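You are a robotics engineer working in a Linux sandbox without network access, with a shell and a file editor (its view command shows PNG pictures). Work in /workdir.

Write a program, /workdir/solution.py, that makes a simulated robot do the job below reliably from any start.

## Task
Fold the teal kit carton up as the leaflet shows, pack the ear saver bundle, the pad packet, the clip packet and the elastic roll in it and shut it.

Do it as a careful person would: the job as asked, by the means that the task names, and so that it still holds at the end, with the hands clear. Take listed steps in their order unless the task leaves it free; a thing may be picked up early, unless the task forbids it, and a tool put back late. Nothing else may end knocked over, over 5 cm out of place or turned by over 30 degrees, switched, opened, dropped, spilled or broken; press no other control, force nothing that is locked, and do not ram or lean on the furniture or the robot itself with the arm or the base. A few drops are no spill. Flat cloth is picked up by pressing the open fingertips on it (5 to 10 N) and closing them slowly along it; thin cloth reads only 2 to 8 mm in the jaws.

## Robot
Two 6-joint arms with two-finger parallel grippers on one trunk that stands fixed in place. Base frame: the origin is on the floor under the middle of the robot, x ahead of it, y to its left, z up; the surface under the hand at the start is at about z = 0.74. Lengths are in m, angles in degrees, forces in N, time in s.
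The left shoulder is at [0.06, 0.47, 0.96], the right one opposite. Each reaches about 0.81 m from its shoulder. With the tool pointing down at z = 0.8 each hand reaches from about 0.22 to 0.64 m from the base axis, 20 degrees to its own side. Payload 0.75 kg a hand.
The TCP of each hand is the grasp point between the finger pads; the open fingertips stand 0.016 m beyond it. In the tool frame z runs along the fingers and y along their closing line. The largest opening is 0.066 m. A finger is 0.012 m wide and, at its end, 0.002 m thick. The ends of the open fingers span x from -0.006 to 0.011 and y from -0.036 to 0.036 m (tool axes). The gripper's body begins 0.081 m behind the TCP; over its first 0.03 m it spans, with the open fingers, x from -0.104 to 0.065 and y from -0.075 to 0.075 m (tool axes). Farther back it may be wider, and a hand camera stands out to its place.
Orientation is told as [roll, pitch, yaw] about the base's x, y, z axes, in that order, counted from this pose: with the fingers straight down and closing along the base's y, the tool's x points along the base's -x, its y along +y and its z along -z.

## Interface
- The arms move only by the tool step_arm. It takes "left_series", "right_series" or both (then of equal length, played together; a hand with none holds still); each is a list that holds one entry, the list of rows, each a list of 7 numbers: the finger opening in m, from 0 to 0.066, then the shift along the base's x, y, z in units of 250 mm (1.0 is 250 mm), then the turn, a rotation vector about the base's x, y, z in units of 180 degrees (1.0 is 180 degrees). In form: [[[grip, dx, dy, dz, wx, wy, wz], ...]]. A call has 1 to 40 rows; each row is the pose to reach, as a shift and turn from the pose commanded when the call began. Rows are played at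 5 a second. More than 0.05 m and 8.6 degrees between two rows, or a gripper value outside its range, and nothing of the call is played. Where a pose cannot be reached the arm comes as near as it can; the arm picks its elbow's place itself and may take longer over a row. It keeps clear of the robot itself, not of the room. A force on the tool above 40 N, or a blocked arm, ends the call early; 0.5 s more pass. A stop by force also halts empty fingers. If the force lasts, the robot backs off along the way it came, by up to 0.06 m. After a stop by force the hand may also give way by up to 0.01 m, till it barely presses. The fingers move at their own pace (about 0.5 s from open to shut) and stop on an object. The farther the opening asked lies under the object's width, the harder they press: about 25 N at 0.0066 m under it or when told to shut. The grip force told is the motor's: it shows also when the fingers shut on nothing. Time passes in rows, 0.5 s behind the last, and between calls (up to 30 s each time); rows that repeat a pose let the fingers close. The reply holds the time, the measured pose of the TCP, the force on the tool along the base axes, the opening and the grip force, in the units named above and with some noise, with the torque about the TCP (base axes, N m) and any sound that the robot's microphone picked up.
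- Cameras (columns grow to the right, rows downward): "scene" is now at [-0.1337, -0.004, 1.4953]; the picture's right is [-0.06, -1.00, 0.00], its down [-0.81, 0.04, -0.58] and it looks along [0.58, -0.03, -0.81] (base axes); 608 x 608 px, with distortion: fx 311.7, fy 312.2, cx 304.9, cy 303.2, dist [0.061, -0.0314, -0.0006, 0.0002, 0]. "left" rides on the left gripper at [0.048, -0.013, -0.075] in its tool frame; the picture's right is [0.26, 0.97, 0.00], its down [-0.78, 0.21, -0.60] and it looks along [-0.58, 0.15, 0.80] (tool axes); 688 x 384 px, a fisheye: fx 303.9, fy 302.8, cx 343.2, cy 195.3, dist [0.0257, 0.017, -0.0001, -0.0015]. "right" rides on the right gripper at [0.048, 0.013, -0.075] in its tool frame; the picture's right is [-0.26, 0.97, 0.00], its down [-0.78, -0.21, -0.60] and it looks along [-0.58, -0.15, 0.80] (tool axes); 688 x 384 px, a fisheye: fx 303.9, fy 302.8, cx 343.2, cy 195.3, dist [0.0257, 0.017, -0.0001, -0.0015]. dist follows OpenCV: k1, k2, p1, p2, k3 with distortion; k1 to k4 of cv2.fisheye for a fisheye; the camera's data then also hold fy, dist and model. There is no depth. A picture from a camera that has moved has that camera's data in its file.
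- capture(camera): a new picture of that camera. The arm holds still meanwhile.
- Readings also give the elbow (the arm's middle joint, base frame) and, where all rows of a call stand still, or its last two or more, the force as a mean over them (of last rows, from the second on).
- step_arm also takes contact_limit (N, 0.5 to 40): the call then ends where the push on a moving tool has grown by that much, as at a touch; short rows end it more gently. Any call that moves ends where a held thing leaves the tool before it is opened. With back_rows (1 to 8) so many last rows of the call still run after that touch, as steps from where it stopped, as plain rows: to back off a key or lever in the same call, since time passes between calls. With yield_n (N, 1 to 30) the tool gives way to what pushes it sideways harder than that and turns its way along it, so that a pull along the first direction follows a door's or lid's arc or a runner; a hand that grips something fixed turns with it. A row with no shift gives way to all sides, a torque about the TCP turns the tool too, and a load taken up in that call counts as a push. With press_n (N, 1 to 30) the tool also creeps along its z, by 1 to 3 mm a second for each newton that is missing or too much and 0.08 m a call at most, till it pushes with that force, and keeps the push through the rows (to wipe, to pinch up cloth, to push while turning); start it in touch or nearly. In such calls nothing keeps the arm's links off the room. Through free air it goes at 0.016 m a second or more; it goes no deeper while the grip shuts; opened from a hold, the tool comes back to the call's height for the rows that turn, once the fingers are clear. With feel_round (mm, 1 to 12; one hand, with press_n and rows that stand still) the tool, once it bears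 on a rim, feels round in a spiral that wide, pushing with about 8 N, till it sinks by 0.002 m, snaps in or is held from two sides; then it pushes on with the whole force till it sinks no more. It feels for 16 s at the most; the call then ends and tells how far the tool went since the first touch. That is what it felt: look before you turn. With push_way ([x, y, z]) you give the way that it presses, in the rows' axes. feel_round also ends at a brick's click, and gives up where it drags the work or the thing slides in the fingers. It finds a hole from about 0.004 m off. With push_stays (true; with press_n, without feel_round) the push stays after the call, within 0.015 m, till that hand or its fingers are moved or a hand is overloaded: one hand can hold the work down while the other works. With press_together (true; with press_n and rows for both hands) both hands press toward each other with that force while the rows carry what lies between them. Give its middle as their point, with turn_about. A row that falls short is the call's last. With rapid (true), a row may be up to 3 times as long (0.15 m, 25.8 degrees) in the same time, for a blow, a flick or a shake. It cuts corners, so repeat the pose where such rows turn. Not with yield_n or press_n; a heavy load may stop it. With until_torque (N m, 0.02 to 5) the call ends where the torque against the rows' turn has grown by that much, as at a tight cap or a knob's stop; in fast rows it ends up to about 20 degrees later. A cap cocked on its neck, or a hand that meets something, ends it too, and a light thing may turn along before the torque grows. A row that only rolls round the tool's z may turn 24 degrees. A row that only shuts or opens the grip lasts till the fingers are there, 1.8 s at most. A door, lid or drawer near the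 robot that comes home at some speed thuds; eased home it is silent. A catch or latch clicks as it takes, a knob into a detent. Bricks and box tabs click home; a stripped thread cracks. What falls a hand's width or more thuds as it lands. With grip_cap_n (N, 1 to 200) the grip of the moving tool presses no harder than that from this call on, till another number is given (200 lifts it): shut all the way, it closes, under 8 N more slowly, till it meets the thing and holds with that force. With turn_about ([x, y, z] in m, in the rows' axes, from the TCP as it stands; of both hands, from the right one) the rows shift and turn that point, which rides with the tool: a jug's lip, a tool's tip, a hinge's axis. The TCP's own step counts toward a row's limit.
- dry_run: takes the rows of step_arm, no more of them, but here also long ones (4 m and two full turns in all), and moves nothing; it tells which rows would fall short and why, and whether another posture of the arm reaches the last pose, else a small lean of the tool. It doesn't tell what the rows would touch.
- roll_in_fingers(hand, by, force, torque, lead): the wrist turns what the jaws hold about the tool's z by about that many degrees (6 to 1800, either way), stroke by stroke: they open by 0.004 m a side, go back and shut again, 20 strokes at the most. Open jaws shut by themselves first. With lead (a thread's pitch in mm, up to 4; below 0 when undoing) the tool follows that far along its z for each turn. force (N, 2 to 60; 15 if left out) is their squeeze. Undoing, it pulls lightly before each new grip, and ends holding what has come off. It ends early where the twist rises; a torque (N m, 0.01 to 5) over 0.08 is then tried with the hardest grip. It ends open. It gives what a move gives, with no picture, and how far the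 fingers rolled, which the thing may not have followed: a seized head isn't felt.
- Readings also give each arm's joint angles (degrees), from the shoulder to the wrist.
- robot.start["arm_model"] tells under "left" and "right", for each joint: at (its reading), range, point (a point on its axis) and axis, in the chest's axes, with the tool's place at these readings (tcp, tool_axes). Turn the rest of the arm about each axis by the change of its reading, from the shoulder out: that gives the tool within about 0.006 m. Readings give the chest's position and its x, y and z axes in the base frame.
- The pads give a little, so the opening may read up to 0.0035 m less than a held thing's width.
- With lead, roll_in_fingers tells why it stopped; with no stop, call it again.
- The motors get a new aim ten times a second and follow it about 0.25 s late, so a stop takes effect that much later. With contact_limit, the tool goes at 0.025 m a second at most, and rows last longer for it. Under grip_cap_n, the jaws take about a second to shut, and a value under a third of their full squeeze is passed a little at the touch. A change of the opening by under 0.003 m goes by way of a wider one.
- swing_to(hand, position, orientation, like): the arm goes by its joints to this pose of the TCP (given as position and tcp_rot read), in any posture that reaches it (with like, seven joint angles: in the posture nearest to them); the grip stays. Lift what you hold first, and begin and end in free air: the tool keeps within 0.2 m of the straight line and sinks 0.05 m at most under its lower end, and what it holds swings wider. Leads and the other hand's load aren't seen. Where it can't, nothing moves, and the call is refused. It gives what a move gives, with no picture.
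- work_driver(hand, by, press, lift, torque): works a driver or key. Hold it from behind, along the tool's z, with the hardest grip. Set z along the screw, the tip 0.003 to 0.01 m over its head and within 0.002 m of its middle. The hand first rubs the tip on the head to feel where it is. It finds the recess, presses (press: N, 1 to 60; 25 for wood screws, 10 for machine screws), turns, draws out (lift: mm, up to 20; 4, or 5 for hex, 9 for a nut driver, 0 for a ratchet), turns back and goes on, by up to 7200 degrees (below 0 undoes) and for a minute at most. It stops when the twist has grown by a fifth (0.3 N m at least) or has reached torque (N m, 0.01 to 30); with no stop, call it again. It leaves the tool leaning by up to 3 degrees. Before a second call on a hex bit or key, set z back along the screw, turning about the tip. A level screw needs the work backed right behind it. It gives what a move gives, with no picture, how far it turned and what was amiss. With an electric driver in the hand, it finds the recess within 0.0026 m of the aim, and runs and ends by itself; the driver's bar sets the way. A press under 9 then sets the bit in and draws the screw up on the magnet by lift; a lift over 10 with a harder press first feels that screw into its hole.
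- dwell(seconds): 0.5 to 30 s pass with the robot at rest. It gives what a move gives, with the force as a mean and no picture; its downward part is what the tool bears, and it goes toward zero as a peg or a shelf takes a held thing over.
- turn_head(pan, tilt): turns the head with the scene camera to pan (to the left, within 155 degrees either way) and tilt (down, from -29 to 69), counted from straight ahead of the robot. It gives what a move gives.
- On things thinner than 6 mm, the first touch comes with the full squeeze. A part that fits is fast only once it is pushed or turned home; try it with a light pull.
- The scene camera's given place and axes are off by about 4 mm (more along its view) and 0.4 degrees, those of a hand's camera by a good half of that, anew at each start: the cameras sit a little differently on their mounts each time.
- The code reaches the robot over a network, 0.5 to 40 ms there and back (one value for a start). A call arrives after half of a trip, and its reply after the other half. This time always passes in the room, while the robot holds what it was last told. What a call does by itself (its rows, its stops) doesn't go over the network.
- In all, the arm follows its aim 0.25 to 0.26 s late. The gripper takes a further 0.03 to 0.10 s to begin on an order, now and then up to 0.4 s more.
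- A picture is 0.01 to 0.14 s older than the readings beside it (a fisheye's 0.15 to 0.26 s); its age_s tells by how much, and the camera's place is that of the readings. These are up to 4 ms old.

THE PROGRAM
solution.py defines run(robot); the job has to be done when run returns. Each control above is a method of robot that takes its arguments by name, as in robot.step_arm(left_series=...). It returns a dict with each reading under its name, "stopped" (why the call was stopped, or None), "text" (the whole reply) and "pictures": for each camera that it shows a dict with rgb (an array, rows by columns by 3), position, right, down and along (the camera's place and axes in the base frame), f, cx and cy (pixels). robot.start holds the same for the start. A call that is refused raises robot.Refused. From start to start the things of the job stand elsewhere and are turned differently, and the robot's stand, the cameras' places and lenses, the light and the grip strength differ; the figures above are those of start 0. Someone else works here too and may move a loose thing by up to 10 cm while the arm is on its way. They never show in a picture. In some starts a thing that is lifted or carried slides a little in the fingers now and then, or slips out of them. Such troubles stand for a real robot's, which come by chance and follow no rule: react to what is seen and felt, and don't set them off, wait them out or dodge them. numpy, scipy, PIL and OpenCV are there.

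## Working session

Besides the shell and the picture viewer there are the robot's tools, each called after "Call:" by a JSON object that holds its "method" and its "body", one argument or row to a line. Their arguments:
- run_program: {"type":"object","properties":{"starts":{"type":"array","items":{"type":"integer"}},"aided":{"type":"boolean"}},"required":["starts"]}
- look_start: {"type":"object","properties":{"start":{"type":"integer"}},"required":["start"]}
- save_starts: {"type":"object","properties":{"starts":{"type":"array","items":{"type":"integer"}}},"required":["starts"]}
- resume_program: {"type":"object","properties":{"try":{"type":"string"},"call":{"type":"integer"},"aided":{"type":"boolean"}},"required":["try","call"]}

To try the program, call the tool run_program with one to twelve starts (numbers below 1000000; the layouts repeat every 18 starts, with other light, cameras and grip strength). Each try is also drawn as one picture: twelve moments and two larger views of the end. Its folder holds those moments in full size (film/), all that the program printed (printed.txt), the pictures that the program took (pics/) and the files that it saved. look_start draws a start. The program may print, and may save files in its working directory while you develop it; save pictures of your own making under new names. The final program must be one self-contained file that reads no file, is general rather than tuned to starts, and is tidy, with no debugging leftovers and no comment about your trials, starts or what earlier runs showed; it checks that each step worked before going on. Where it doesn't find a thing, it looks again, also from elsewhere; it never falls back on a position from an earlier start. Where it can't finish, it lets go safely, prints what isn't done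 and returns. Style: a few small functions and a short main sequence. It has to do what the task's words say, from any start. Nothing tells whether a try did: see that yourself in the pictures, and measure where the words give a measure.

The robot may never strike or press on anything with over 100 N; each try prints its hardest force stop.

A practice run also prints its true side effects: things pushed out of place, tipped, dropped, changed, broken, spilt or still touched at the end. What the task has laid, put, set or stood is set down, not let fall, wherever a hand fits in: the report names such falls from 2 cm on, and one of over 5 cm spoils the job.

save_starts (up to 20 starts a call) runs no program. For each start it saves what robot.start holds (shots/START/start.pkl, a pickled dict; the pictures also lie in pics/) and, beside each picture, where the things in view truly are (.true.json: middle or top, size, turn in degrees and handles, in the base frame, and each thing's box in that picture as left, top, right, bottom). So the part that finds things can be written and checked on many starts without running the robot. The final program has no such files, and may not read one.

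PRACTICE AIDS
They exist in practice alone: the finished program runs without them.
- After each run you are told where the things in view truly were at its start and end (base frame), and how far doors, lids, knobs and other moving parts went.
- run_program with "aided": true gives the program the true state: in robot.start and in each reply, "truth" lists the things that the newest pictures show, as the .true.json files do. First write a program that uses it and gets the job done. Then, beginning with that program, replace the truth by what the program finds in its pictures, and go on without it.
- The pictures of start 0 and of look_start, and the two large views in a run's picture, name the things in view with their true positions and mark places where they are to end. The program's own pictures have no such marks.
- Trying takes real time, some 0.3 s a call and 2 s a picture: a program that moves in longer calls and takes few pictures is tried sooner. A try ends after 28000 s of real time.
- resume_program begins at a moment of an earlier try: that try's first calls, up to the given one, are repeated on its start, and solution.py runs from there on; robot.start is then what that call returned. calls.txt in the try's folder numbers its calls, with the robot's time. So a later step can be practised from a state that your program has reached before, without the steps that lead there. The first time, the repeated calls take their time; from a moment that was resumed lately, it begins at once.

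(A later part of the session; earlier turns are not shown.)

View /workdir/pics/a.png

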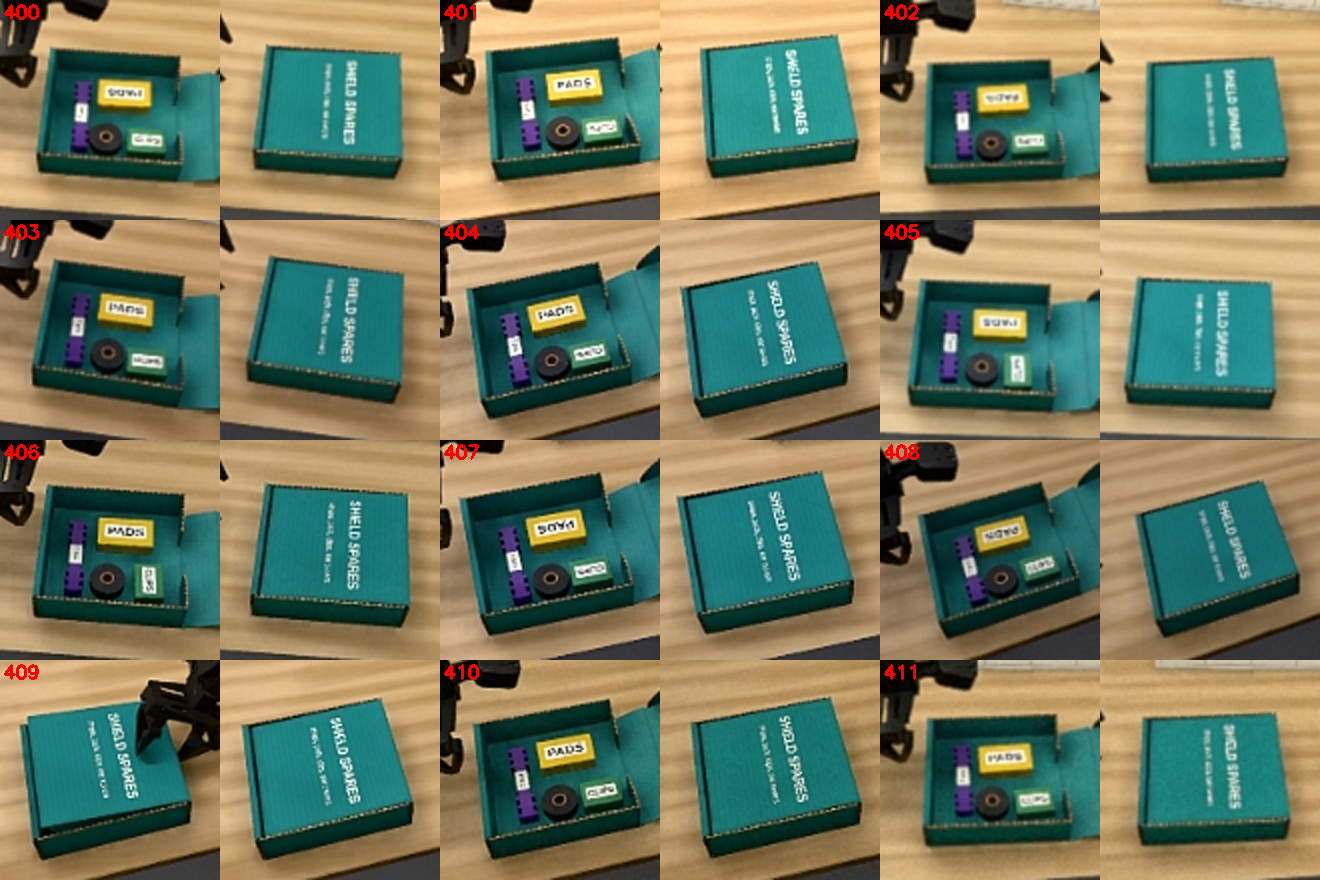

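```bash
cd /workdir && sed -n 620,1050p solution.py
```

```text
            slopes = np.stack([((view.project(points + way * 1e-5) - pixels) * normals).sum(1) / 1e-5 for way in np.eye(3)], 1)
            own = slice(count + 6 * i, count + 6 * i + 6)
            rates = np.zeros((len(misses), len(spread)))
            rates[:, :count] = carton.rates(index, points, slopes)
            rates[:, own] = -np.c_[slopes @ axes, np.cross(points - eye, slopes) @ axes]
            weighted = rates.T * np.clip(1 - (misses / within) ** 2, 0, 1) ** 2 / within ** 2
            normal, pull, view.certainty = normal + weighted @ rates, pull + weighted @ misses, weighted[own] @ rates[:, own]
        step = np.linalg.solve(normal, pull)
        total, carton = total + step, carton.changed(*step[:count])
        for view, change in zip(views, step[count:].reshape(-1, 6)):
            view.pose = view.pose @ nudge(change)
    return carton


def turned(thing, most, step=4):
    return [thing.changed(0, 0, yaw) for yaw in range(-most, most + 1, step)]


def search(things, view, colour, rim=0, within=1.0):
    """Slides each thing's shape over the table to where it covers most of a colour and leaves least of it in a rim of cells.

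    Returns the thing that fits best, moved there, or None if none fits anywhere.
    """
    ground = (view.colours['wood'] | view.colours['teal']) & (view.colours[colour] < 0.5)
    spectra = [np.fft.rfft2(cv2.GaussianBlur(chart * 1.0, (0, 0), 1)) for chart in (view.colours[colour], ground)]
    best, near = (0.0, 1, None), np.linalg.norm(SHIFTS, axis=-1) < within
    for thing in things:
        shape = drawn(view.cast(outline) for outline in thing.outlines())
        templates = 2.0 * shape - widened(shape, rim * CELL), -0.7 * shape
        scores = np.fft.irfft2(sum(spectrum * np.fft.rfft2(t).conj() for spectrum, t in zip(spectra, templates)))
        if scores[near].max() > best[0]:
            best = scores[near].max(), shape.sum(), thing.changed(*SHIFTS[near][scores[near].argmax()], 0)
    return best[2] if best[0] > 0.18 * best[1] else None


def agreement(carton, views):
    """How much of the edges seen the carton's rim explains."""
    total = 0.0
    for view in views:
        _, points, _, misses = view.match(carton, 12 if view.camera.hand else 2)
        size = np.linalg.norm(points - view.pose[:3, 3], axis=1) / view.picture['f']
        total += np.clip(1 - (misses * size / 0.004) ** 2, 0, 1) @ size
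    return total


def refold(carton, views, name):
    """The carton with one panel folded as far as explains the views best."""
    return max([carton] + [carton.folded({name: angle}) for angle in range(-30, 121, 6)],
               key=lambda c: agreement(c, views) + 0.012 * (c is carton))


def mismatch(carton, view):
    """The share of the carton's shape by which teal runs over it or bare table shows in it."""
    shape, teal = drawn(view.cast(outline) for outline in carton.outlines()), view.colours['teal']
    over = ndimage.binary_propagation(shape & teal, mask=teal) & ~widened(shape, 0.012)
    return (over | view.colours['wood'] & ~widened(~shape, 0.012)).sum() / shape.sum()


def calibrate(cameras, views):
    """Finds the joints' offsets and the cameras' mounting errors from views fitted to the carton at rest.

    Returns how badly a typical view then agrees with its fit, in standard errors.
    """
    hands = [camera.hand for camera in cameras if camera.hand]
    spreads = ([np.repeat((0.003, 0.005) if camera.hand else (0.006, 0.008), 3) for camera in cameras]
               + [np.array([1.0, 1.0, 1.0, 2.0, 2.0, 2.0])] * len(hands) + [np.array([0.1, 0.1, 0, 0, 0, 0.1])])
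    floor = np.diag(np.repeat((0.0003, 0.0015), 3) ** 2)
    weights = [np.linalg.inv(np.linalg.cholesky(np.linalg.inv(view.certainty + np.eye(6)) + floor)) for view in views]

    def misses(values):
        parts = iter(values.reshape(-1, 6) * spreads)
        for camera in cameras:
            camera.error = next(parts)
        for hand in hands:
            hand.offsets = next(parts)
        result, shift = [values], nudge(next(parts))
        for view, weight in zip(views, weights):
            miss = np.linalg.inv(shift @ view.pose) @ view.reckoned_pose()
            result.append(weight @ np.r_[miss[:3, 3], (miss - miss.T)[[2, 0, 1], [1, 2, 0]] / 2])
        return np.concatenate(result)

    values = least_squares(misses, np.zeros(6 * len(spreads)), loss='soft_l1', f_scale=2, max_nfev=25).x
    return np.median(np.linalg.norm(misses(values)[len(values):].reshape(-1, 6), axis=1))


def find_carton(guesses, views, doubtful=()):
    """The carton as the views show it, or None; the first view is the scene camera's."""
    carton = search(guesses, views[0], 'teal')
    if carton is None:
        return None
    slack = [(0.0007, 0.002) if view.camera.hand else (0.0015, 0.001) for view in views]
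    carton = fit(carton, views[:1], [25, 15, 10], slack[:1], 0.5)
    carton = fit(carton, views, [14, 9], slack, 0.5)
    for name in doubtful:
        carton = refold(carton, views, name)
    carton = fit(carton, views, [12, 8, 5, 4, 3, 3], slack, [8 if name in doubtful else 3 for name in list(PANELS)[1:]])
    return carton if mismatch(carton, views[0]) < 0.05 else None


def find_part(expected, view, within):
    """The part as the view shows it within that distance of where it is expected, or None."""
    part = expected
    for most, step in [(0, 1)] if part.round else [(84, 12), (16, 2)]:
        part = part and search(turned(part, most, step), view, part.colour, 7 if part.round else 4, within + 0.015)
    return part if part and np.linalg.norm(part.middle - expected.middle) < within else None


def lies_there(part, view):
    """Whether little of the bare table or the carton shows where the part should be."""
    core = ~widened(~drawn([view.cast(part.outlines()[0])]), 0.008)
    return (view.colours['wood'] | view.colours['teal'])[core].mean() < 0.2


# ---------------------------------------------------------------- the bench

# Poses to view the blank from: shift in cm, then heading, forward lean and sideways lean in degrees.
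TOURS = {'left': [(5, -5, 7, -135, 0, -30), (-5, 5, 13, -135, 25, -30), (0, 0, 13, -90, 0, -30),
                  (0, 0, 7, -90, 25, 30), (-5, -5, 13, 0, 0, 30), (0, 0, 13, 45, -25, 30)],
         'right': [(0, -9, 7, -90, 25, 0), (0, 9, 7, -45, -25, -30), (5, -9, 7, 0, -25, -30),
                   (-5, 9, 7, 0, 25, 30), (-5, 9, 7, 90, 25, 0), (5, 0, 7, 90, 0, 30)]}


class Bench:
    """The robot and what it knows of the things on the table."""

    def __init__(self, robot):
        self.robot = robot
        self.hands = self.left, self.right = Hand(robot, 'left'), Hand(robot, 'right')
        self.left.other, self.right.other = self.right, self.left
        self.cameras = {None: Camera('scene'), **{hand: Camera(hand.side, hand) for hand in self.hands}}
        self.carton = self.clutter = None
        self.parts = {}

    def view(self, hand=None):
        camera = self.cameras[hand]
        return View(camera, self.robot.capture(camera=camera.name)['pictures'][camera.name])

    def stand_by(self, *hands):
        """Takes the hands up over all that stands on the table and then out of the scene camera's way."""
        for hand in hands or self.hands:
            rest = Aim([0.3, 0.85 * SHOULDER[hand.side][1], TABLE + 0.21], leaning(X, 0), 0.066)
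            x, y, z = 0.85 * hand.aim.point(0, 0) + 0.15 * rest.tip
            hand.go(Aim([x, y, max(z, rest.tip[2])], hand.aim.axes, hand.aim.gap), rest, step=0.04, swing=8)

    def locate(self, hand, *doubtful):
        """Finds the carton anew with the scene camera and that hand's; returns how far off it was thought to be."""
        lids = [self.carton.folded({'back': back, 'lid': lid}) for back in range(0, 91, 15) for lid in range(0, 91, 15)]
        for most in (24, 88):
            for guesses, unsure in ((turned(self.carton, most), doubtful), (lids, ('back', 'lid', *doubtful))):
                found = find_carton(guesses, [self.view(), self.view(hand)], unsure)
                if found:
                    off, self.carton = found.distance(self.carton), found
                    return off
            hand.rise(0.06)
            self.stand_by(hand)
        raise Failed('the carton is not to be seen')

    def survey(self, along=0.05, *doubtful):
        """Finds the carton with the right hand over it, and follows it if it is not where it was."""
        for _ in range(4):
            self.right.go(Aim(self.carton.at(0, along, 0.13), leaning(-self.carton.axes[:, 1], 0), 0.066))
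            if self.locate(self.right, *doubtful) < 0.025:
                return self.carton
        raise Failed('the carton does not lie still')

    def find(self, kind):
        """Finds a part of the kit, from the head or else from the left hand at several places."""
        part = find_part(kind, self.view(), 0.3)
        for x, y in [(0.3, 0.2), (0.3, 0.04), (0.44, 0.08)]:
            if not part:
                self.left.go(Aim([x, y, TABLE + 0.19], leaning(X, -20), 0.066))
                part = find_part(kind, self.view(self.left), 0.3)
        if not part:
            raise Failed(f'the {kind.name} is not to be seen')
        self.parts[kind.name] = part


def tour(bench, hand, spot):
    for *shift, heading, lean, roll in TOURS[hand.side]:
        axes = leaning(toward(X, Y, heading), lean) @ turn(X, roll)
        hand.go(Aim(np.r_[spot, TABLE] + np.divide(shift, 100), axes, 0.066), step=0.04, swing=8)
        yield bench.view(hand)
    bench.stand_by(hand)


def learn_from(bench, carton, views):
    """Fits the views to the blank and the robot to the views, roughly and then finely; tells whether all agree."""
    for reaches in ([70, 50, 35, 25], []):
        for view in views:
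            view.pose = view.reckoned_pose()
        bench.carton = carton = fit(carton, views, reaches + [18, 12, 8, 5, 3, 3],
                                    [(0.003, 0.004)] + [(0.015, 0.06)] * (len(views) - 1), 0.001)
        miss = calibrate(bench.cameras.values(), views)
    return miss < 4


def get_bearings(bench):
    """Finds the blank and learns, from views all round it, where the hands and the cameras truly are."""
    bench.left.take_stock()
    bench.stand_by()
    for pan in (-15, 15, 0):
        view = bench.view()
        carton = find_carton(turned(Carton(0.4, -0.2), 88), [view])
        if not carton:
            bench.robot.turn_head(pan=pan, tilt=54)
            continue
        x, y, _ = carton.origin
        views = [view, *tour(bench, bench.left, (0.35, np.clip(y + 0.2, 0.04, 0.1))),
                 *tour(bench, bench.right, np.clip((x, y), (0.36, -0.26), (0.42, -0.2)))]
        again = find_carton(turned(carton, 24), [bench.view()])
        if again and again.distance(carton) < 0.003 and learn_from(bench, carton, views):
            return
    raise Failed('no steady view of the blank')


class Clutter:
    """Maps of all but the known things. The wary one takes large things for nearer, since a sheet hardly shows edge-on."""
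    TALLEST = 0.18

    def __init__(self, view, known):
        ours = drawn(view.cast(outline) for thing in known for outline in thing.outlines())
        ours |= GRID[..., 0] < view.cast(DECK)[0] + 0.003
        things, eye = ndimage.binary_opening(~view.colours['wood'] & ~widened(ours, 0.012), iterations=2), view.pose[:2, 3]
        nearer = np.any([marked(large(things), eye + (GRID - eye) * scale) for scale in (1, 1.02, 1.04, 1.06, 1.08)], 0)
        self.view, self.plain = view, widened(things, 0.005)
        self.wary = self.plain | widened(nearer, 0.025)

    def leaves_room(self, places, corners, wary=True):
        """Whether these corners stay clear, at each place, of the robot's deck and of all that may stand on the table."""
        points, chart = places[..., None, :] + corners, self.wary if wary else self.plain
        on_deck = (points[..., 0] < DECK[0]) & (points[..., 2] < DECK[2])
        in_clutter = (points[..., 2] < TABLE + self.TALLEST) & marked(chart, points) & marked(chart, self.view.cast(points))
        return ~(on_deck | in_clutter).any(-1)


def survey_table(bench):
    """Finds the parts of the kit and charts everything else that stands on the table."""
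    view = bench.view()
    bench.carton = find_carton(turned(bench.carton, 88), [view]) or bench.carton
    for kind in KIT:
        bench.find(kind)
    bench.clutter = Clutter(view, [bench.carton, *bench.parts.values()])


# ---------------------------------------------------------------- holding and shifting the carton

def hold_down(hand, carton, along, lean, force=22):
    """Pins the carton's floor to the table, with the hand leaning out of the other one's way."""
    hand.press(carton.at(0, along, CARD), tool(toward(-UP, -Y if hand.side == 'left' else Y, lean), Y), force)


def draw(bench, along, place, within, force):
    """Draws a point of the flat blank's middle line to where it is at that place, with the right fingertips on it."""
    hand = bench.right
    for _ in range(6):
        carton = bench.survey(max(0.03, along))
        way = place.at(0, along, 0) - carton.at(0, along, 0)
        if np.linalg.norm(way) < within:
            return
        hold_down(hand, carton, along, 20 * (along < 0), force)
        hand.go(hand.aim.but(tip=hand.aim.tip + way, push=hand.aim.push + unit(way) * force / 2), step=0.008)
        hand.rise(0.02)
    raise Failed('the blank would not slide')


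def side_grip(carton, side, along, lean):
    return Aim(carton.at(SIDE * side, along, 0.009), leaning(-carton.axes[:, 1], lean), 0.04)


def take_side(hand, grip):
    hand.go(grip.moved(UP * 0.07), grip)
    return hand.shut() > 0.001


def leave_side(hand):
    hand.open(0.04)
    hand.rise(0.07)


def bring(bench, place, within):
    """Draws the carton by a side wall to a place, unless it lies within that distance of it."""
    hand = bench.right
    for _ in range(4):
        carton = bench.carton
        if carton.distance(place) < within:
            return carton
        bench.stand_by(bench.left)
        side = FAR if carton.origin[0] < 0.39 else NEAR
        if take_side(hand, side_grip(carton, side, 0.04, 25)):
            hand.go(side_grip(place, side, 0.04, 25).but(gap=0.0), step=0.012, swing=3)
            bench.carton = place.folded(carton.folds)
        leave_side(hand)
        bench.survey()
    raise Failed('the carton would not stay in its place')


# ---------------------------------------------------------------- the side walls and their ears

FLAT_PLACE, FOLDING_PLACE, PACKING_PLACE = Carton(0.422, -0.15), Carton(0.386, -0.12), Carton(0.378, -0.02)


def at_ear(carton, side, angle, roll=0, outside=0, down=0, squeeze=0.0, inward=0):
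    """The right hand across a back ear, with its outer fingertip so many mm outside the edge and the side wall at that angle."""
    out, raised = carton.axes[:, 0] * side, carton.folded({('side', side): angle, ('ear', side, BACK): 0})
    tip = raised.on(('side', side), np.array([(0.148 + outside / 1000) * side, 0.118, -CARD / 2]))
    axes = tool(toward(-UP, out, angle + roll), toward(out, UP, angle + roll) * side)
    return Aim(tip, axes, 0.0482, side, -UP * down - out * inward, squeeze)


# A side wall's angle and the hand's push, both down and inward, which keeps the edge from slipping off the outer finger.
FIRST_BEND = [(4, 19), (15, 19), (30, 19), (45, 8), *[(52, 2)] * 3, (35, 0), (18, 0)]


def break_crease(bench, side):
    """Bends a flat side wall up by both edges of its ear, with one finger in the slit beside that."""
    hand = bench.right
    for outside in (11, 11, 14, 17, 20):
        hand.go(at_ear(bench.carton, side, 0, -6, outside).moved(UP * 0.075))
        bench.locate(hand)
        aim = partial(at_ear, bench.carton, side)
        hand.go(aim(0, -6, outside).moved(UP * 0.008), step=0.015)
        hand.go(aim(0, -6, outside, 6), step=0.002)
        table = hand.error()[2]
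        hand.go(aim(0, -6, outside).moved(UP * (table + 0.002)), aim(0, -6, -3).moved(UP * table), step=0.002)
        hand.go(aim(0, 0, -3, 10), swing=2)
        hand.go(aim(0, 0, 0, 8, 0.01), wait=2, cap=200)
        held = hand.width > 0.045 and hand.grip > 9
        if held:
            hand.go(*[aim(angle, down=push, squeeze=0.01, inward=push) for angle, push in FIRST_BEND], swing=5)
            held = hand.width > 0.043
        hand.go(hand.aim.but(squeeze=0.0))
        hand.go(hand.aim.moved(-hand.aim.axes[:, 2] * 0.02), hand.aim.moved(UP * 0.07), step=0.008)
        if held:
            bench.carton = bench.carton.folded({('side', side): 17})
            return
        bench.locate(hand, ('side', side))
        if bench.carton.folds['side', side] > 9:
            return
    raise Failed('a side wall would not bend')


class Fork:
    """The open hand astride a half-raised side wall: one fingertip pins the floor, the other works the wall's edge."""

    ALONG = 0.02

    def __init__(self, hand, carton, side):
        self.hand, self.side, self.out = hand, side, carton.axes[:, 0] * side
        self.pin, self.low = carton.at((SIDE - 0.007) * side, self.ALONG, CARD), carton.folds['side', side] < 25

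    def aim(self, roll, gap, force, squeeze=0.0):
        axes = tool(toward(-UP, self.out, roll), toward(self.out, UP, roll) * self.side)
        return Aim(self.pin.copy(), axes, gap, -self.side, -UP * force, squeeze)

    def above(self, height=0.075):
        return self.aim(0, 0.066, 0).moved(UP * height)

    def follow(self):
        self.pin += self.out * ((self.hand.here().point(-self.side, self.hand.width) - self.pin) @ self.out)

    def nip(self):
        gap = min(0.06, self.hand.width - 0.006)
        self.hand.go(self.aim(0, gap, 15, gap), wait=4, cap=10)
        self.follow()
        return self.hand.width

    def rock(self):
        """Rocks the nipped edge up over the pinning finger and lets it spring back; tells whether the edge came along."""
        hand, aim = self.hand, self.aim
        hand.go(aim(48, hand.width, 17, 0.013), cap=14)
        self.follow()
        held, gap, wide = hand.grip > 5, hand.width, min(0.066, hand.width + 0.016)
        hand.go(aim(20, gap, 14, 0.003), *[aim(12, wide, 12)] * 2, aim(0, wide, 15), cap=10)
        return held

    def close_in(self):
        """Closes the jaws on the half-raised wall while rocking it past upright; tells whether they now hold it."""
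        hand, aim = self.hand, self.aim
        first, *gaps = np.linspace(0.74 * WALL, 0.006, 6)
        hand.go(*[aim(0, first, 14, 0.003)] * 3, aim(25, first, 15, 0.006),
                *[aim(min(46, 32 + 7 * i), gap, 14, 0.004) for i, gap in enumerate(gaps)],
                aim(46, CARD, 12, CARD), wait=3, cap=27)
        self.follow()
        hand.go(aim(0, CARD, 4, CARD))
        return hand.holds_card()

    def take(self):
        """Works the wall up until the jaws hold it upright; tells whether they do."""
        self.hand.go(self.above(0.008), step=0.015)
        self.hand.go(self.aim(0, 0.066, 13), step=0.002)
        self.pin[2] += self.hand.error()[2]
        for _ in range(4):
            gap = self.nip()
            if gap < 0.7 * WALL:
                break
            if not self.rock() and self.low and gap > 0.8 * WALL:
                return False
        return gap > 0.001 and self.close_in()

    def carry(self, place):
        self.out = place.axes[:, 0] * self.side
        self.pin[:2] = place.at((SIDE - CARD / 2) * self.side, self.ALONG, 0)[:2]
        self.hand.go(self.aim(0, CARD, 2, CARD), step=0.012, swing=3)

    def let_go(self):
        gaps = np.minimum(self.hand.width + np.array([0.01, 0.02, 0.032]), 0.066)
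        self.hand.go(*[self.aim(0, gap, 4) for gap in gaps], self.aim(0, gaps[-1], 0).moved(UP * 0.008))

    def crease(self):
        """Steps back from the wall and presses it nearly flat, so that it springs back to upright."""
        hand, aim = self.hand, self.aim
        self.pin -= self.out * (WALL - 0.007)
        hand.go(self.above(0.008))
        hand.go(aim(0, 0.066, 15), step=0.003)
        stages = [aim(roll, gap / 1000, 15) for roll, gap in [(0, 60), (3, 54), (10, 50), (22, 47), (34, 43)]]
        stages += [aim(44, gap, 15) for gap in np.linspace(0.039, 0.018, 6)]
        hand.go(*stages, wait=22, cap=14)
        hand.go(*stages[::-1], stages[0].moved(UP * 0.003))


def stand_up(bench, side, place):
    """Folds a side wall up, draws the carton by it to a place and creases the wall there, until it is seen to stand."""
    hand, wall = bench.right, ('side', side)
    for _ in range(8):
        hand.go(Fork(hand, bench.carton, side).above())
        if bench.locate(hand, wall) > 0.03:
            continue
        if bench.carton.folds[wall] > 77:
            return
        fork = Fork(hand, bench.carton, side)
        held = fork.take()
```

```bash
cd /workdir && sed -n '1050,/moving the parts/p' solution.py; sed -n '/^def pack/,$p' solution.py | sed -n 14,200p
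```

```text
        held = fork.take()
        if held:
            fork.carry(place)
            bench.carton = place.folded({**bench.carton.folds, wall: 85})
        fork.let_go()
        if held:
            fork.crease()
        hand.rise(0.07)
    raise Failed('a side wall would not stand')


def fold_sides(bench):
    draw(bench, -0.085, FLAT_PLACE, 0.01, 12)
    hold_down(bench.left, bench.carton, -0.085, 35, 11)
    draw(bench, 0.14, FLAT_PLACE, 0.012, 19)
    bench.left.go(bench.left.aim.but(push=-UP * 22))
    for side in (FAR, NEAR):
        break_crease(bench, side)
    bench.left.rise()
    bench.stand_by(bench.left)
    stand_up(bench, NEAR, Carton(0.378, -0.16, 178))
    stand_up(bench, FAR, FOLDING_PLACE)


# The inner fingertip's way at an ear: mm inward from its crease and along the side wall, and the gap. First the outer
# finger bends the ear square; then the inner one gets behind it and pinches it against the side wall.
BEND = [(34, 40, 62), (62, 42, 62), (80, 38, 62), (94, 27, 62), (101, 12, 62), (101, 0, 62)]
PINCH = [(92, 30, 62), (72, 54, 62), (24, 54, 62), (30, 32, 62), (38, 18, 62), (42, 5, 62), (41, -10, 56), (35, -22, 44),
         (26, -27, 31), (16, -28, 19), (5, -28, 5)]


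def fold_ear(bench, hand, side, end):
    """Folds an ear so far round that it springs back to square, or at the front, where it must not stand inward, to less."""
    ear = 'ear', side, end

    def aims(way):
        return [Aim(bench.carton.at((98.3 - across) * side / 1000, (98.3 + along) * end / 1000, 0.018),
                    leaning(-bench.carton.axes[:, 1] * end, 35), gap / 1000, -side * end) for across, along, gap in way]

    for _ in range(3):
        bend, pinch = aims(BEND), aims(PINCH if end == BACK else PINCH[:-1])
        hand.go(bend[0].moved(UP * 0.065), bend[0])
        hand.go(*bend[1:], *pinch, step=0.012, wait=2, cap=27)
        hand.go(*pinch[:3:-1], pinch[3].moved(UP * 0.075))
        bench.carton = bench.carton.folded({ear: 88})
        bench.locate(hand, ear)
        if bench.carton.folds[ear] > 68:
            return
    raise Failed('an ear would not fold')


def fold_ears(bench):
    for hand, end in ((bench.right, BACK), (bench.left, FRONT)):
        carton = bring(bench, FOLDING_PLACE, 0.02 if end == BACK else 0.035)
        hand.go(Aim(carton.at(0, 0.17 * end, 0.1), leaning(-carton.axes[:, 1] * end, 25), 0.066))
        hold_down(hand.other, carton, -0.05 * end, 27)
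        bench.locate(hand)
        for side in (FAR, NEAR):
            fold_ear(bench, hand, side, end)
        hand.other.rise()


# ---------------------------------------------------------------- the front wall

def astride_front(carton, ahead, height, lean, gap, pitch=0, down=0, squeeze=0):
    """The left hand across the front wall, with its inner fingertip so many mm outside the crease and over the table."""
    out = -carton.axes[:, 1]
    axes = tool(toward(-UP, -out, lean), toward(out, -UP, lean)) @ turn(Y, -pitch)
    return Aim(carton.at(pitch / 1500, -END - ahead / 1000, height / 1000), axes, gap / 1000, -1, -UP * down, squeeze / 1000)


def front_grip(carton, down=3, lean=0):
    return astride_front(carton, -8.3, 14, lean, 10 - 0.8 * min(lean, 0), 15, down, 30)


# The inner fingertip's ways at the front wall: mm outside the crease and over the table, lean, gap, pitch and push.
# A crease gives the more easily the farther it has been, so the wall's narrow top and its foot are each bent once first.
UNDER_EDGE = [(130, 80, 42, 0), (135, 30, 42, 0), (128, 6, 42, 0), (96, 6, 42, 0)]
CURL = [(94, 26, 45, 0), (84, 42, 36, 0), (66, 48, 18, 0), (48, 50, 15, 0), (28, 44, 15, 0), (90, 65, 40, 0)]
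UNDER_WALL = [(78, 90, 50, 66), (32, 56, 50, 66), (-9, 56, 50, 66)]
LIFT = [(-14, 70, 50, 66, 0, -7), *[(-19, 84, 54, 66, 0, -7)] * 10, (0, 100, 54, 66), (75, 108, 50, 66)]
RAISE = [(105, 70, 44, 0), (90, 30, 44, 0), (58, 7, 44, 0), (44, 9, 44, 0), (33, 21, 44, 0, 0, -5), (19, 34, 44, 0, 0, -2),
         *[(-6, 40, 44, 0)] * 20, (90, 55, 44, 0)]
ROLL = [(72, 50, 45, 0), (52, 46, 45, 0), (38, 56, 45, 26), (22, 58, 45, 50), (7, 60, 45, 48), (-7, 69, 45, 48), (-23, 76, 45, 51, 5),
        (-38, 73, 44, 56, 10), (-44, 58, 27, 51, 15, 3), *[(-44, 44, 15, 45, 15, 10)] * 3, (-37, 30, 5, 36, 15, 8),
        (-26, 20, 0, 26, 15, 2), (-17, 16, 0, 18, 15)]


def along_front(bench, way, step=0.008):
    bench.left.go(*[astride_front(bench.carton, *stage) for stage in way], step=step, swing=min(7, 500 * step), cap=200)


def get_under_front(bench, way):
    """Lifts the carton by a side wall while the left fingers go the last of this way; tells whether they are under it."""
    right = bench.right
    along_front(bench, way[:-1], 0.02)
    held = take_side(right, side_grip(bench.carton, NEAR, -0.025, 0))
    if held:
        right.go(right.aim.moved(UP * 0.036), step=0.007)
        along_front(bench, way[-1:], 0.015)
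        right.go(right.aim.moved(-UP * 0.033), step=0.007)
    leave_side(right)
    return bench.locate(right) < 0.02 and held


def bend_front(bench, way, panel, under=None):
    """Bends one crease of the front panels from below, so that it stays half folded, and looks whether it does."""
    if not under or get_under_front(bench, under):
        hold_down(bench.right, bench.carton, 0.04, 28, 25)
        along_front(bench, way)
        bench.carton = bench.carton.folded({panel: 45})
        bench.right.rise()
    else:
        bench.left.go(bench.left.aim.moved(-bench.left.aim.axes[:, 2] * 0.1))
    bench.survey(0.02, panel)


def roll_in(bench):
    """Rolls the bent panels over the ears and down inside; tells whether the left hand now has them pinched."""
    left, right = bench.hands
    hold_down(right, bench.carton, 0.04, 28, 25)
    along_front(bench, [(75, 85, 45, 66)], 0.025)
    if bench.locate(left) < 0.02:
        along_front(bench, ROLL)
        left.go(*[front_grip(bench.carton, 0)] * 3, front_grip(bench.carton, -6, 10), step=0.004, swing=3, wait=3)
    right.rise(0.1)
    if 0.006 < left.width < 0.024:
        return True
    left.open(0.066)
    left.rise(0.1)
    along_front(bench, [(90, 120, 45, 66)], 0.025)
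    bench.survey(0.02, 'front', 'top', 'inner')
    return False


def roll_front_wall(bench):
    """Rolls the front panels over the ears; the left hand keeps them pinched and draws the carton to its packing place."""
    for _ in range(9):
        folds = bring(bench, FOLDING_PLACE, 0.035).folds
        if folds['front'] + folds['top'] < 28:
            bend_front(bench, CURL, 'top', UNDER_EDGE)
        elif folds['front'] < 13:
            bend_front(bench, LIFT + RAISE, 'front', UNDER_WALL)
        elif folds['front'] < 28:
            bend_front(bench, RAISE, 'front')
        elif roll_in(bench):
            bench.carton = PACKING_PLACE.folded({**folds, 'front': 90, 'top': 85, 'inner': 95})
            return bench.left.go(front_grip(bench.carton), step=0.012, swing=3)
    raise Failed('the front wall would not roll over')


def leave_front(bench):
    bench.left.open(0.04)
    bench.left.go(astride_front(bench.carton, -36, 80, 0, 66, 15))
    bench.locate(bench.left)


def seat_front(hand, carton):
    hand.press(carton.at(0.01, -0.098, 0.057), leaning(carton.axes[:, 1], 0), 28)
    hand.rise(0.03)


def take_front(hand, carton):
    hand.go(*[astride_front(carton, -25, height, 0, 45, 15) for height in (80, 14)])
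    hand.go(front_grip(carton), wait=3, cap=200)


def shear_front(bench, lean):
    """Sets the side walls upright, which lowers their ears, and shears the doubled wall so that its inner half sinks."""
    left, right = bench.hands
    bench.locate(right)
    carton = bench.carton = bench.carton.folded({('side', NEAR): 90, ('side', FAR): 90})
    left.go(astride_front(carton, -10, 12, 0, 13, 15))
    for side in (FAR, NEAR):
        take_side(right, side_grip(carton, side, 0.04, 25))
        right.go(right.aim.but(push=-UP * 10, axes=turn(carton.axes[:, 1], side * lean / 4) @ right.aim.axes))
        leave_side(right)
    left.go(front_grip(carton), wait=3, cap=200)
    left.go(front_grip(carton, 2 - lean, lean), swing=3)
    left.go(front_grip(carton, 14), swing=3)


def lock_tabs(bench):
    """Works the inner wall down until both its tabs are heard to click home."""
    def locked():
        return sum(hand.clicks for hand in bench.hands) >= 2

    for attempt, lean in enumerate((-13, -16, -20, -16)):
        shear_front(bench, lean)
        if attempt and not locked():
            bench.stand_by(bench.right)
            leave_front(bench)
            seat_front(bench.left, bench.carton)
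            take_front(bench.left, bench.carton)
        if locked():
            return
    raise Failed('the tabs would not click home')


# ---------------------------------------------------------------- the back wall and the lid

WORKING_SLOPE = 58


def behind_lid(carton, wall, lid, along=0.054, lean=None):
    """The open right hand with its upper finger on the lid and, unless a lean is given, its lower on the back wall."""
    back = carton.axes[:, 1]
    lean = lean or np.degrees(np.arccos(along * np.sin(np.radians(lid)) / 0.066 + 0.01))
    tip = carton.folded({'back': wall, 'lid': lid}).on('lid', np.array([0, END + WALL + along, -CARD / 2]))
    return Aim(tip, tool(toward(-UP, -back, lean), toward(-back, UP, lean)), 0.066, 1)


def under_lid(carton, slope, along=0.368):
    """The open right hand with its lower fingertip under the end of the lid, which rises at that slope."""
    return behind_lid(carton, slope, 0, along - END - WALL, min(55, 90 - slope)).but(finger=-1)


def astride_lid(carton, slope=WORKING_SLOPE, name='lid', fold=0, across=0.0, along=0.31, gap=0.066, roll=0, slant=0):
    """The right hand round the lid, a wing or the flap from the lid's end, with its lower finger on the outer face."""
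    raised = carton.folded({'back': slope, 'lid': 0, name: fold})
    axes = raised.frames[0][list(PANELS).index(name)]
    tip = raised.on(name, np.array([across, along, -CARD / 2 - 0.0145 * abs(np.sin(np.radians(roll)))]))
    side = np.sign(across)
    return Aim(tip, axes @ turn(Y, roll * side) @ turn(UP, -slant * side) @ tool(-Y, UP), gap, -1, squeeze=gap * (gap < 0.007))


def catch_lid(hand, carton):
    """Goes round the lid's end and lifts the lid on the lower finger."""
    hand.go(*[under_lid(carton, *stage) for stage in [(50, 0.45), (30, 0.46), (11, 0.45), (11,), (24,), (36,), (48,)]], astride_lid(carton))


def get_under_lid(bench):
    """Tips the carton by the front wall in the left hand, so that a right finger gets under the lid's end."""
    (left, right), carton = bench.hands, bench.carton
    right.go(under_lid(carton, 25, 0.45), under_lid(carton, 10, 0.45))
    left.go(front_grip(carton), front_grip(carton, 0, 10).moved(UP * 0.01), swing=3)
    right.go(under_lid(carton, 10), step=0.012)
    left.go(front_grip(carton, 2, 3), swing=3)
    bench.carton = carton.folded({'back': 6, 'lid': 4})
    leave_front(bench)


def raise_back_wall(bench):
    """Presses the front wall home, pins the floor and pulls the back wall upright by the lid."""
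    left, right = bench.hands
    for _ in range(3):
        get_under_lid(bench)
        carton = bench.carton
        seat_front(left, carton)
        hold_down(left, carton, -0.01, 18, 26)
        right.go(under_lid(carton, 24), astride_lid(carton, 26))
        right.go(astride_lid(carton, 30, gap=CARD), wait=3, cap=200)
        if right.holds_card():
            right.go(*[astride_lid(carton, slope, fold=-slope / 10, along=0.312, gap=CARD) for slope in range(40, 97, 8)], wait=5)
            return right.go(*[astride_lid(carton, slope, gap=0.02) for slope in (78, 68, WORKING_SLOPE)])
        right.go(astride_lid(carton, 30), astride_lid(carton, 30, along=0.42))
        left.rise()
        bench.locate(left)
        take_front(left, bench.carton)
    raise Failed('the lid would not come up')


def twist_wing(hand, carton, side):
    """Takes a wing and turns it inward; tells whether it was in the jaws."""
    def aim(fold, gap=CARD):
        return astride_lid(carton, name=('wing', side), fold=fold, across=0.119 * side, along=0.312, gap=gap, slant=22)

    hand.go(aim(0, 0.03))
    hand.go(aim(0), wait=3, cap=200)
    held = hand.holds_card()
    if held:
        hand.go(*[aim(fold) for fold in [*range(10, 141, 10), *[140] * 10, 120, 100, 80]])
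    hand.open(0.03)
    catch_lid(hand, carton)
    return held


# The lower finger's way under the lid while the upper one presses a wing flat: mm inside the crease, roll and gap.
FLATTEN = [(20, 0, 66), (8, 20, 66), (8, 42, 66), (10, 52, 56), (15, 42, 46), (20, 26, 39), (24, 12, 27), (25, 4, 15), (25, 0, 6)]


def flatten_wing(hand, carton, side):
    """Presses a raised wing flat on the lid, so that it springs back to lean inward; returns how thick both then were."""
    aims = [astride_lid(carton, across=(WING - inside / 1000) * side, gap=gap / 1000, roll=roll) for inside, roll, gap in FLATTEN]
    hand.go(aims[0])
    hand.go(*[aim for aim in aims[1:] for _ in range(2)], step=0.008, wait=15)
    thickness = hand.width
    hand.go(*[aims[0]] * 4, astride_lid(carton))
    return thickness


def fold_wing(bench, side):
    hand, thickness = bench.right, 0.0
    for enough in (0.007, 0.009, 0.012, 0.012):
        if thickness > CARD or twist_wing(hand, bench.carton, side):
            thickness = flatten_wing(hand, bench.carton, side)
        bench.carton = bench.carton.folded({'back': WORKING_SLOPE, 'lid': 0, ('wing', side): 98})
        if CARD < thickness < enough:
            return bench.locate(hand)
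        bench.locate(hand, ('wing', side))
    raise Failed('a wing of the lid would not fold')


def fold_flap(bench):
    """Turns the flap in so far that it will still spring against the front wall and hold the lid shut."""
    hand, carton = bench.right, bench.carton

    def aim(fold, gap=CARD):
        return astride_lid(carton, 45 - fold / 4, 'flap', fold, along=0.358, gap=gap)

    for _ in range(3):
        hand.go(astride_lid(carton), aim(0, 0.03))
        hand.go(aim(0), wait=3)
        if hand.holds_card():
            hand.go(*[aim(fold) for fold in [*range(15, 136, 15), *[135] * 7, 115, 95, 70]])
        hand.open(0.04)
        hand.rise(0.08)
        bench.carton = carton.folded({'back': 20, 'lid': 0, 'flap': 70})
        bench.locate(hand, 'back', 'lid', 'flap')
        if bench.carton.folds['flap'] > 40:
            return bench.left.rise()
        catch_lid(hand, carton)
    raise Failed('the flap of the lid would not fold')


def fold_lid(bench):
    for side in (FAR, NEAR):
        fold_wing(bench, side)
    fold_flap(bench)


# ---------------------------------------------------------------- moving the parts

# ---------------------------------------------------------------- shutting

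def before_front(carton, ahead, height, down=0):
    """The open left hand facing the front wall, with its fingertips so many mm outside that and over the table."""
    return Aim(carton.at(0, -END - ahead / 1000, height / 1000), leaning(carton.axes[:, 1], 47), 0.066, push=-UP * down)


def lid_seen(bench, back, lid, flap):
    """Looks at the lid, expected with these folds, and returns how far it is turned over: 180 degrees when shut."""
    bench.carton = bench.carton.folded({'back': back, 'lid': lid, 'flap': flap})
    bench.locate(bench.left, 'lid', 'flap')
    return bench.carton.folds['back'] + bench.carton.folds['lid']


def swing_lid_over(bench):
    """Pushes the back wall up and the lid over from behind, while the left hand keeps the box from sliding."""
    (left, right), carton = bench.hands, bench.carton
    right.go(*[under_lid(carton, *stage).but(gap=0.0) for stage in [(45, 0.45), (10, 0.42), (10, 0.315)]])
    left.go(before_front(carton, 30, 80), before_front(carton, 7, 36))
    right.go(under_lid(carton, 30, 0.315).but(gap=0.0), *[behind_lid(carton, *stage) for stage in [
        (45, 0, 0.15, 60), (60, 0, 0.13, 66), (72, 2, 0.09, 66), (82, 3, 0.054, 66)]])
    right.go(behind_lid(carton, 91, 8, lean=66), behind_lid(carton, 92, 22, lean=66),
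             *[behind_lid(carton, 92 - lid / 60, lid) for lid in (28, 35, 43, 50, 60, 70)], step=0.006)
    left.go(before_front(carton, 35, 55), before_front(carton, 50, 130))
    return lid_seen(bench, 90, 66, 70) > 145


def tuck_flap(bench):
    """Pushes the flap in with the left fingertips, and lowers the lid with both hands in turn till it is behind the front wall."""
    (left, right), carton = bench.hands, bench.carton
    lid, flap = np.clip((carton.folds['lid'], carton.folds['flap']), (60, 55), (76, 85))

    def at_flap(lid, flap, off):
        tip = carton.folded({'lid': lid, 'flap': flap}).on('flap', np.array([0, 0.374, -off / 1000]))
        return before_front(carton, 0, 0).but(tip=tip)

    left.go(at_flap(lid, flap, 30), at_flap(lid, flap, 2), at_flap(lid, 92, 0), at_flap(lid + 2, 115, -1), step=0.006)
    for lower in np.linspace(lid + 2, 78, 5)[1:]:
        right.go(behind_lid(carton, 90.5, lower + max(0, 69 - lid)), step=0.004)
        left.go(at_flap(lower, 115, -1), step=0.006)
    right.go(behind_lid(carton, 90, 89).but(push=-UP * 7), step=0.004)
    left.go(left.aim.moved(-carton.axes[:, 1] * 0.014), step=0.002)
    left.go(before_front(carton, 25, 75), before_front(carton, 40, 120))
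    if lid_seen(bench, 89, 86, 92) > 170.5 and bench.carton.folds['flap'] > 82:
        return True
    right.go(behind_lid(bench.carton, 90, 70), step=0.004)
    lid_seen(bench, 89, 68, 70)
    return False


def press_lid(bench):
    left, carton = bench.left, bench.carton
    left.go(before_front(carton, -32, 115), before_front(carton, -32, 80))
    left.go(before_front(carton, -32, 62, 2), step=0.005, wait=25)


def shut_lid(bench):
    left, right = bench.hands
    for _ in range(4):
        left.go(Aim(bench.carton.at(0, -0.12, 0.12), leaning(bench.carton.axes[:, 1], 5), 0.066))
        bench.locate(left)
        if bench.carton.folds['back'] + bench.carton.folds['lid'] < 75:
            bring(bench, PACKING_PLACE, 0.05)
        tucked = swing_lid_over(bench) and any(tuck_flap(bench) for _ in range(3))
        if tucked:
            press_lid(bench)
        right.go(right.aim.moved(-right.aim.axes[:, 2] * 0.12))
        left.go(left.aim.moved(UP * 0.03), before_front(bench.carton, 40, 130))
        bench.stand_by(right)
        if lid_seen(bench, *((90, 90, 90) if tucked else (52, 44, 70))) > 174:
            return bench.stand_by(left)
    raise Failed('the lid would not stay shut')


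# ---------------------------------------------------------------- the job

STEPS = [('find the blank', get_bearings), ('find the parts', survey_table), ('make room', make_room),
         ('fold the sides', fold_sides), ('fold the ears', fold_ears), ('roll the front wall', roll_front_wall),
         ('lock its tabs', lock_tabs), ('raise the back wall', raise_back_wall), ('fold the wings and the flap', fold_lid),
         ('pack the parts', pack), ('shut the lid', shut_lid)]


def let_go(bench):
    for hand in bench.hands:
        with suppress(Failed, bench.robot.Refused):
            hand.take_stock()
            hand.open(min(0.066, hand.width + 0.02))
            hand.go(hand.aim.moved(-hand.aim.axes[:, 2] * 0.1))


def run(robot):
    bench = Bench(robot)
    for done, (_, step) in enumerate(STEPS):
        try:
            step(bench)
        except (Failed, robot.Refused) as trouble:
            let_go(bench)
            print(f'Stopped: {trouble}. Not done: {", ".join(name for name, _ in STEPS[done:])}.')
            return
    print('The carton is folded, packed and shut.')
```

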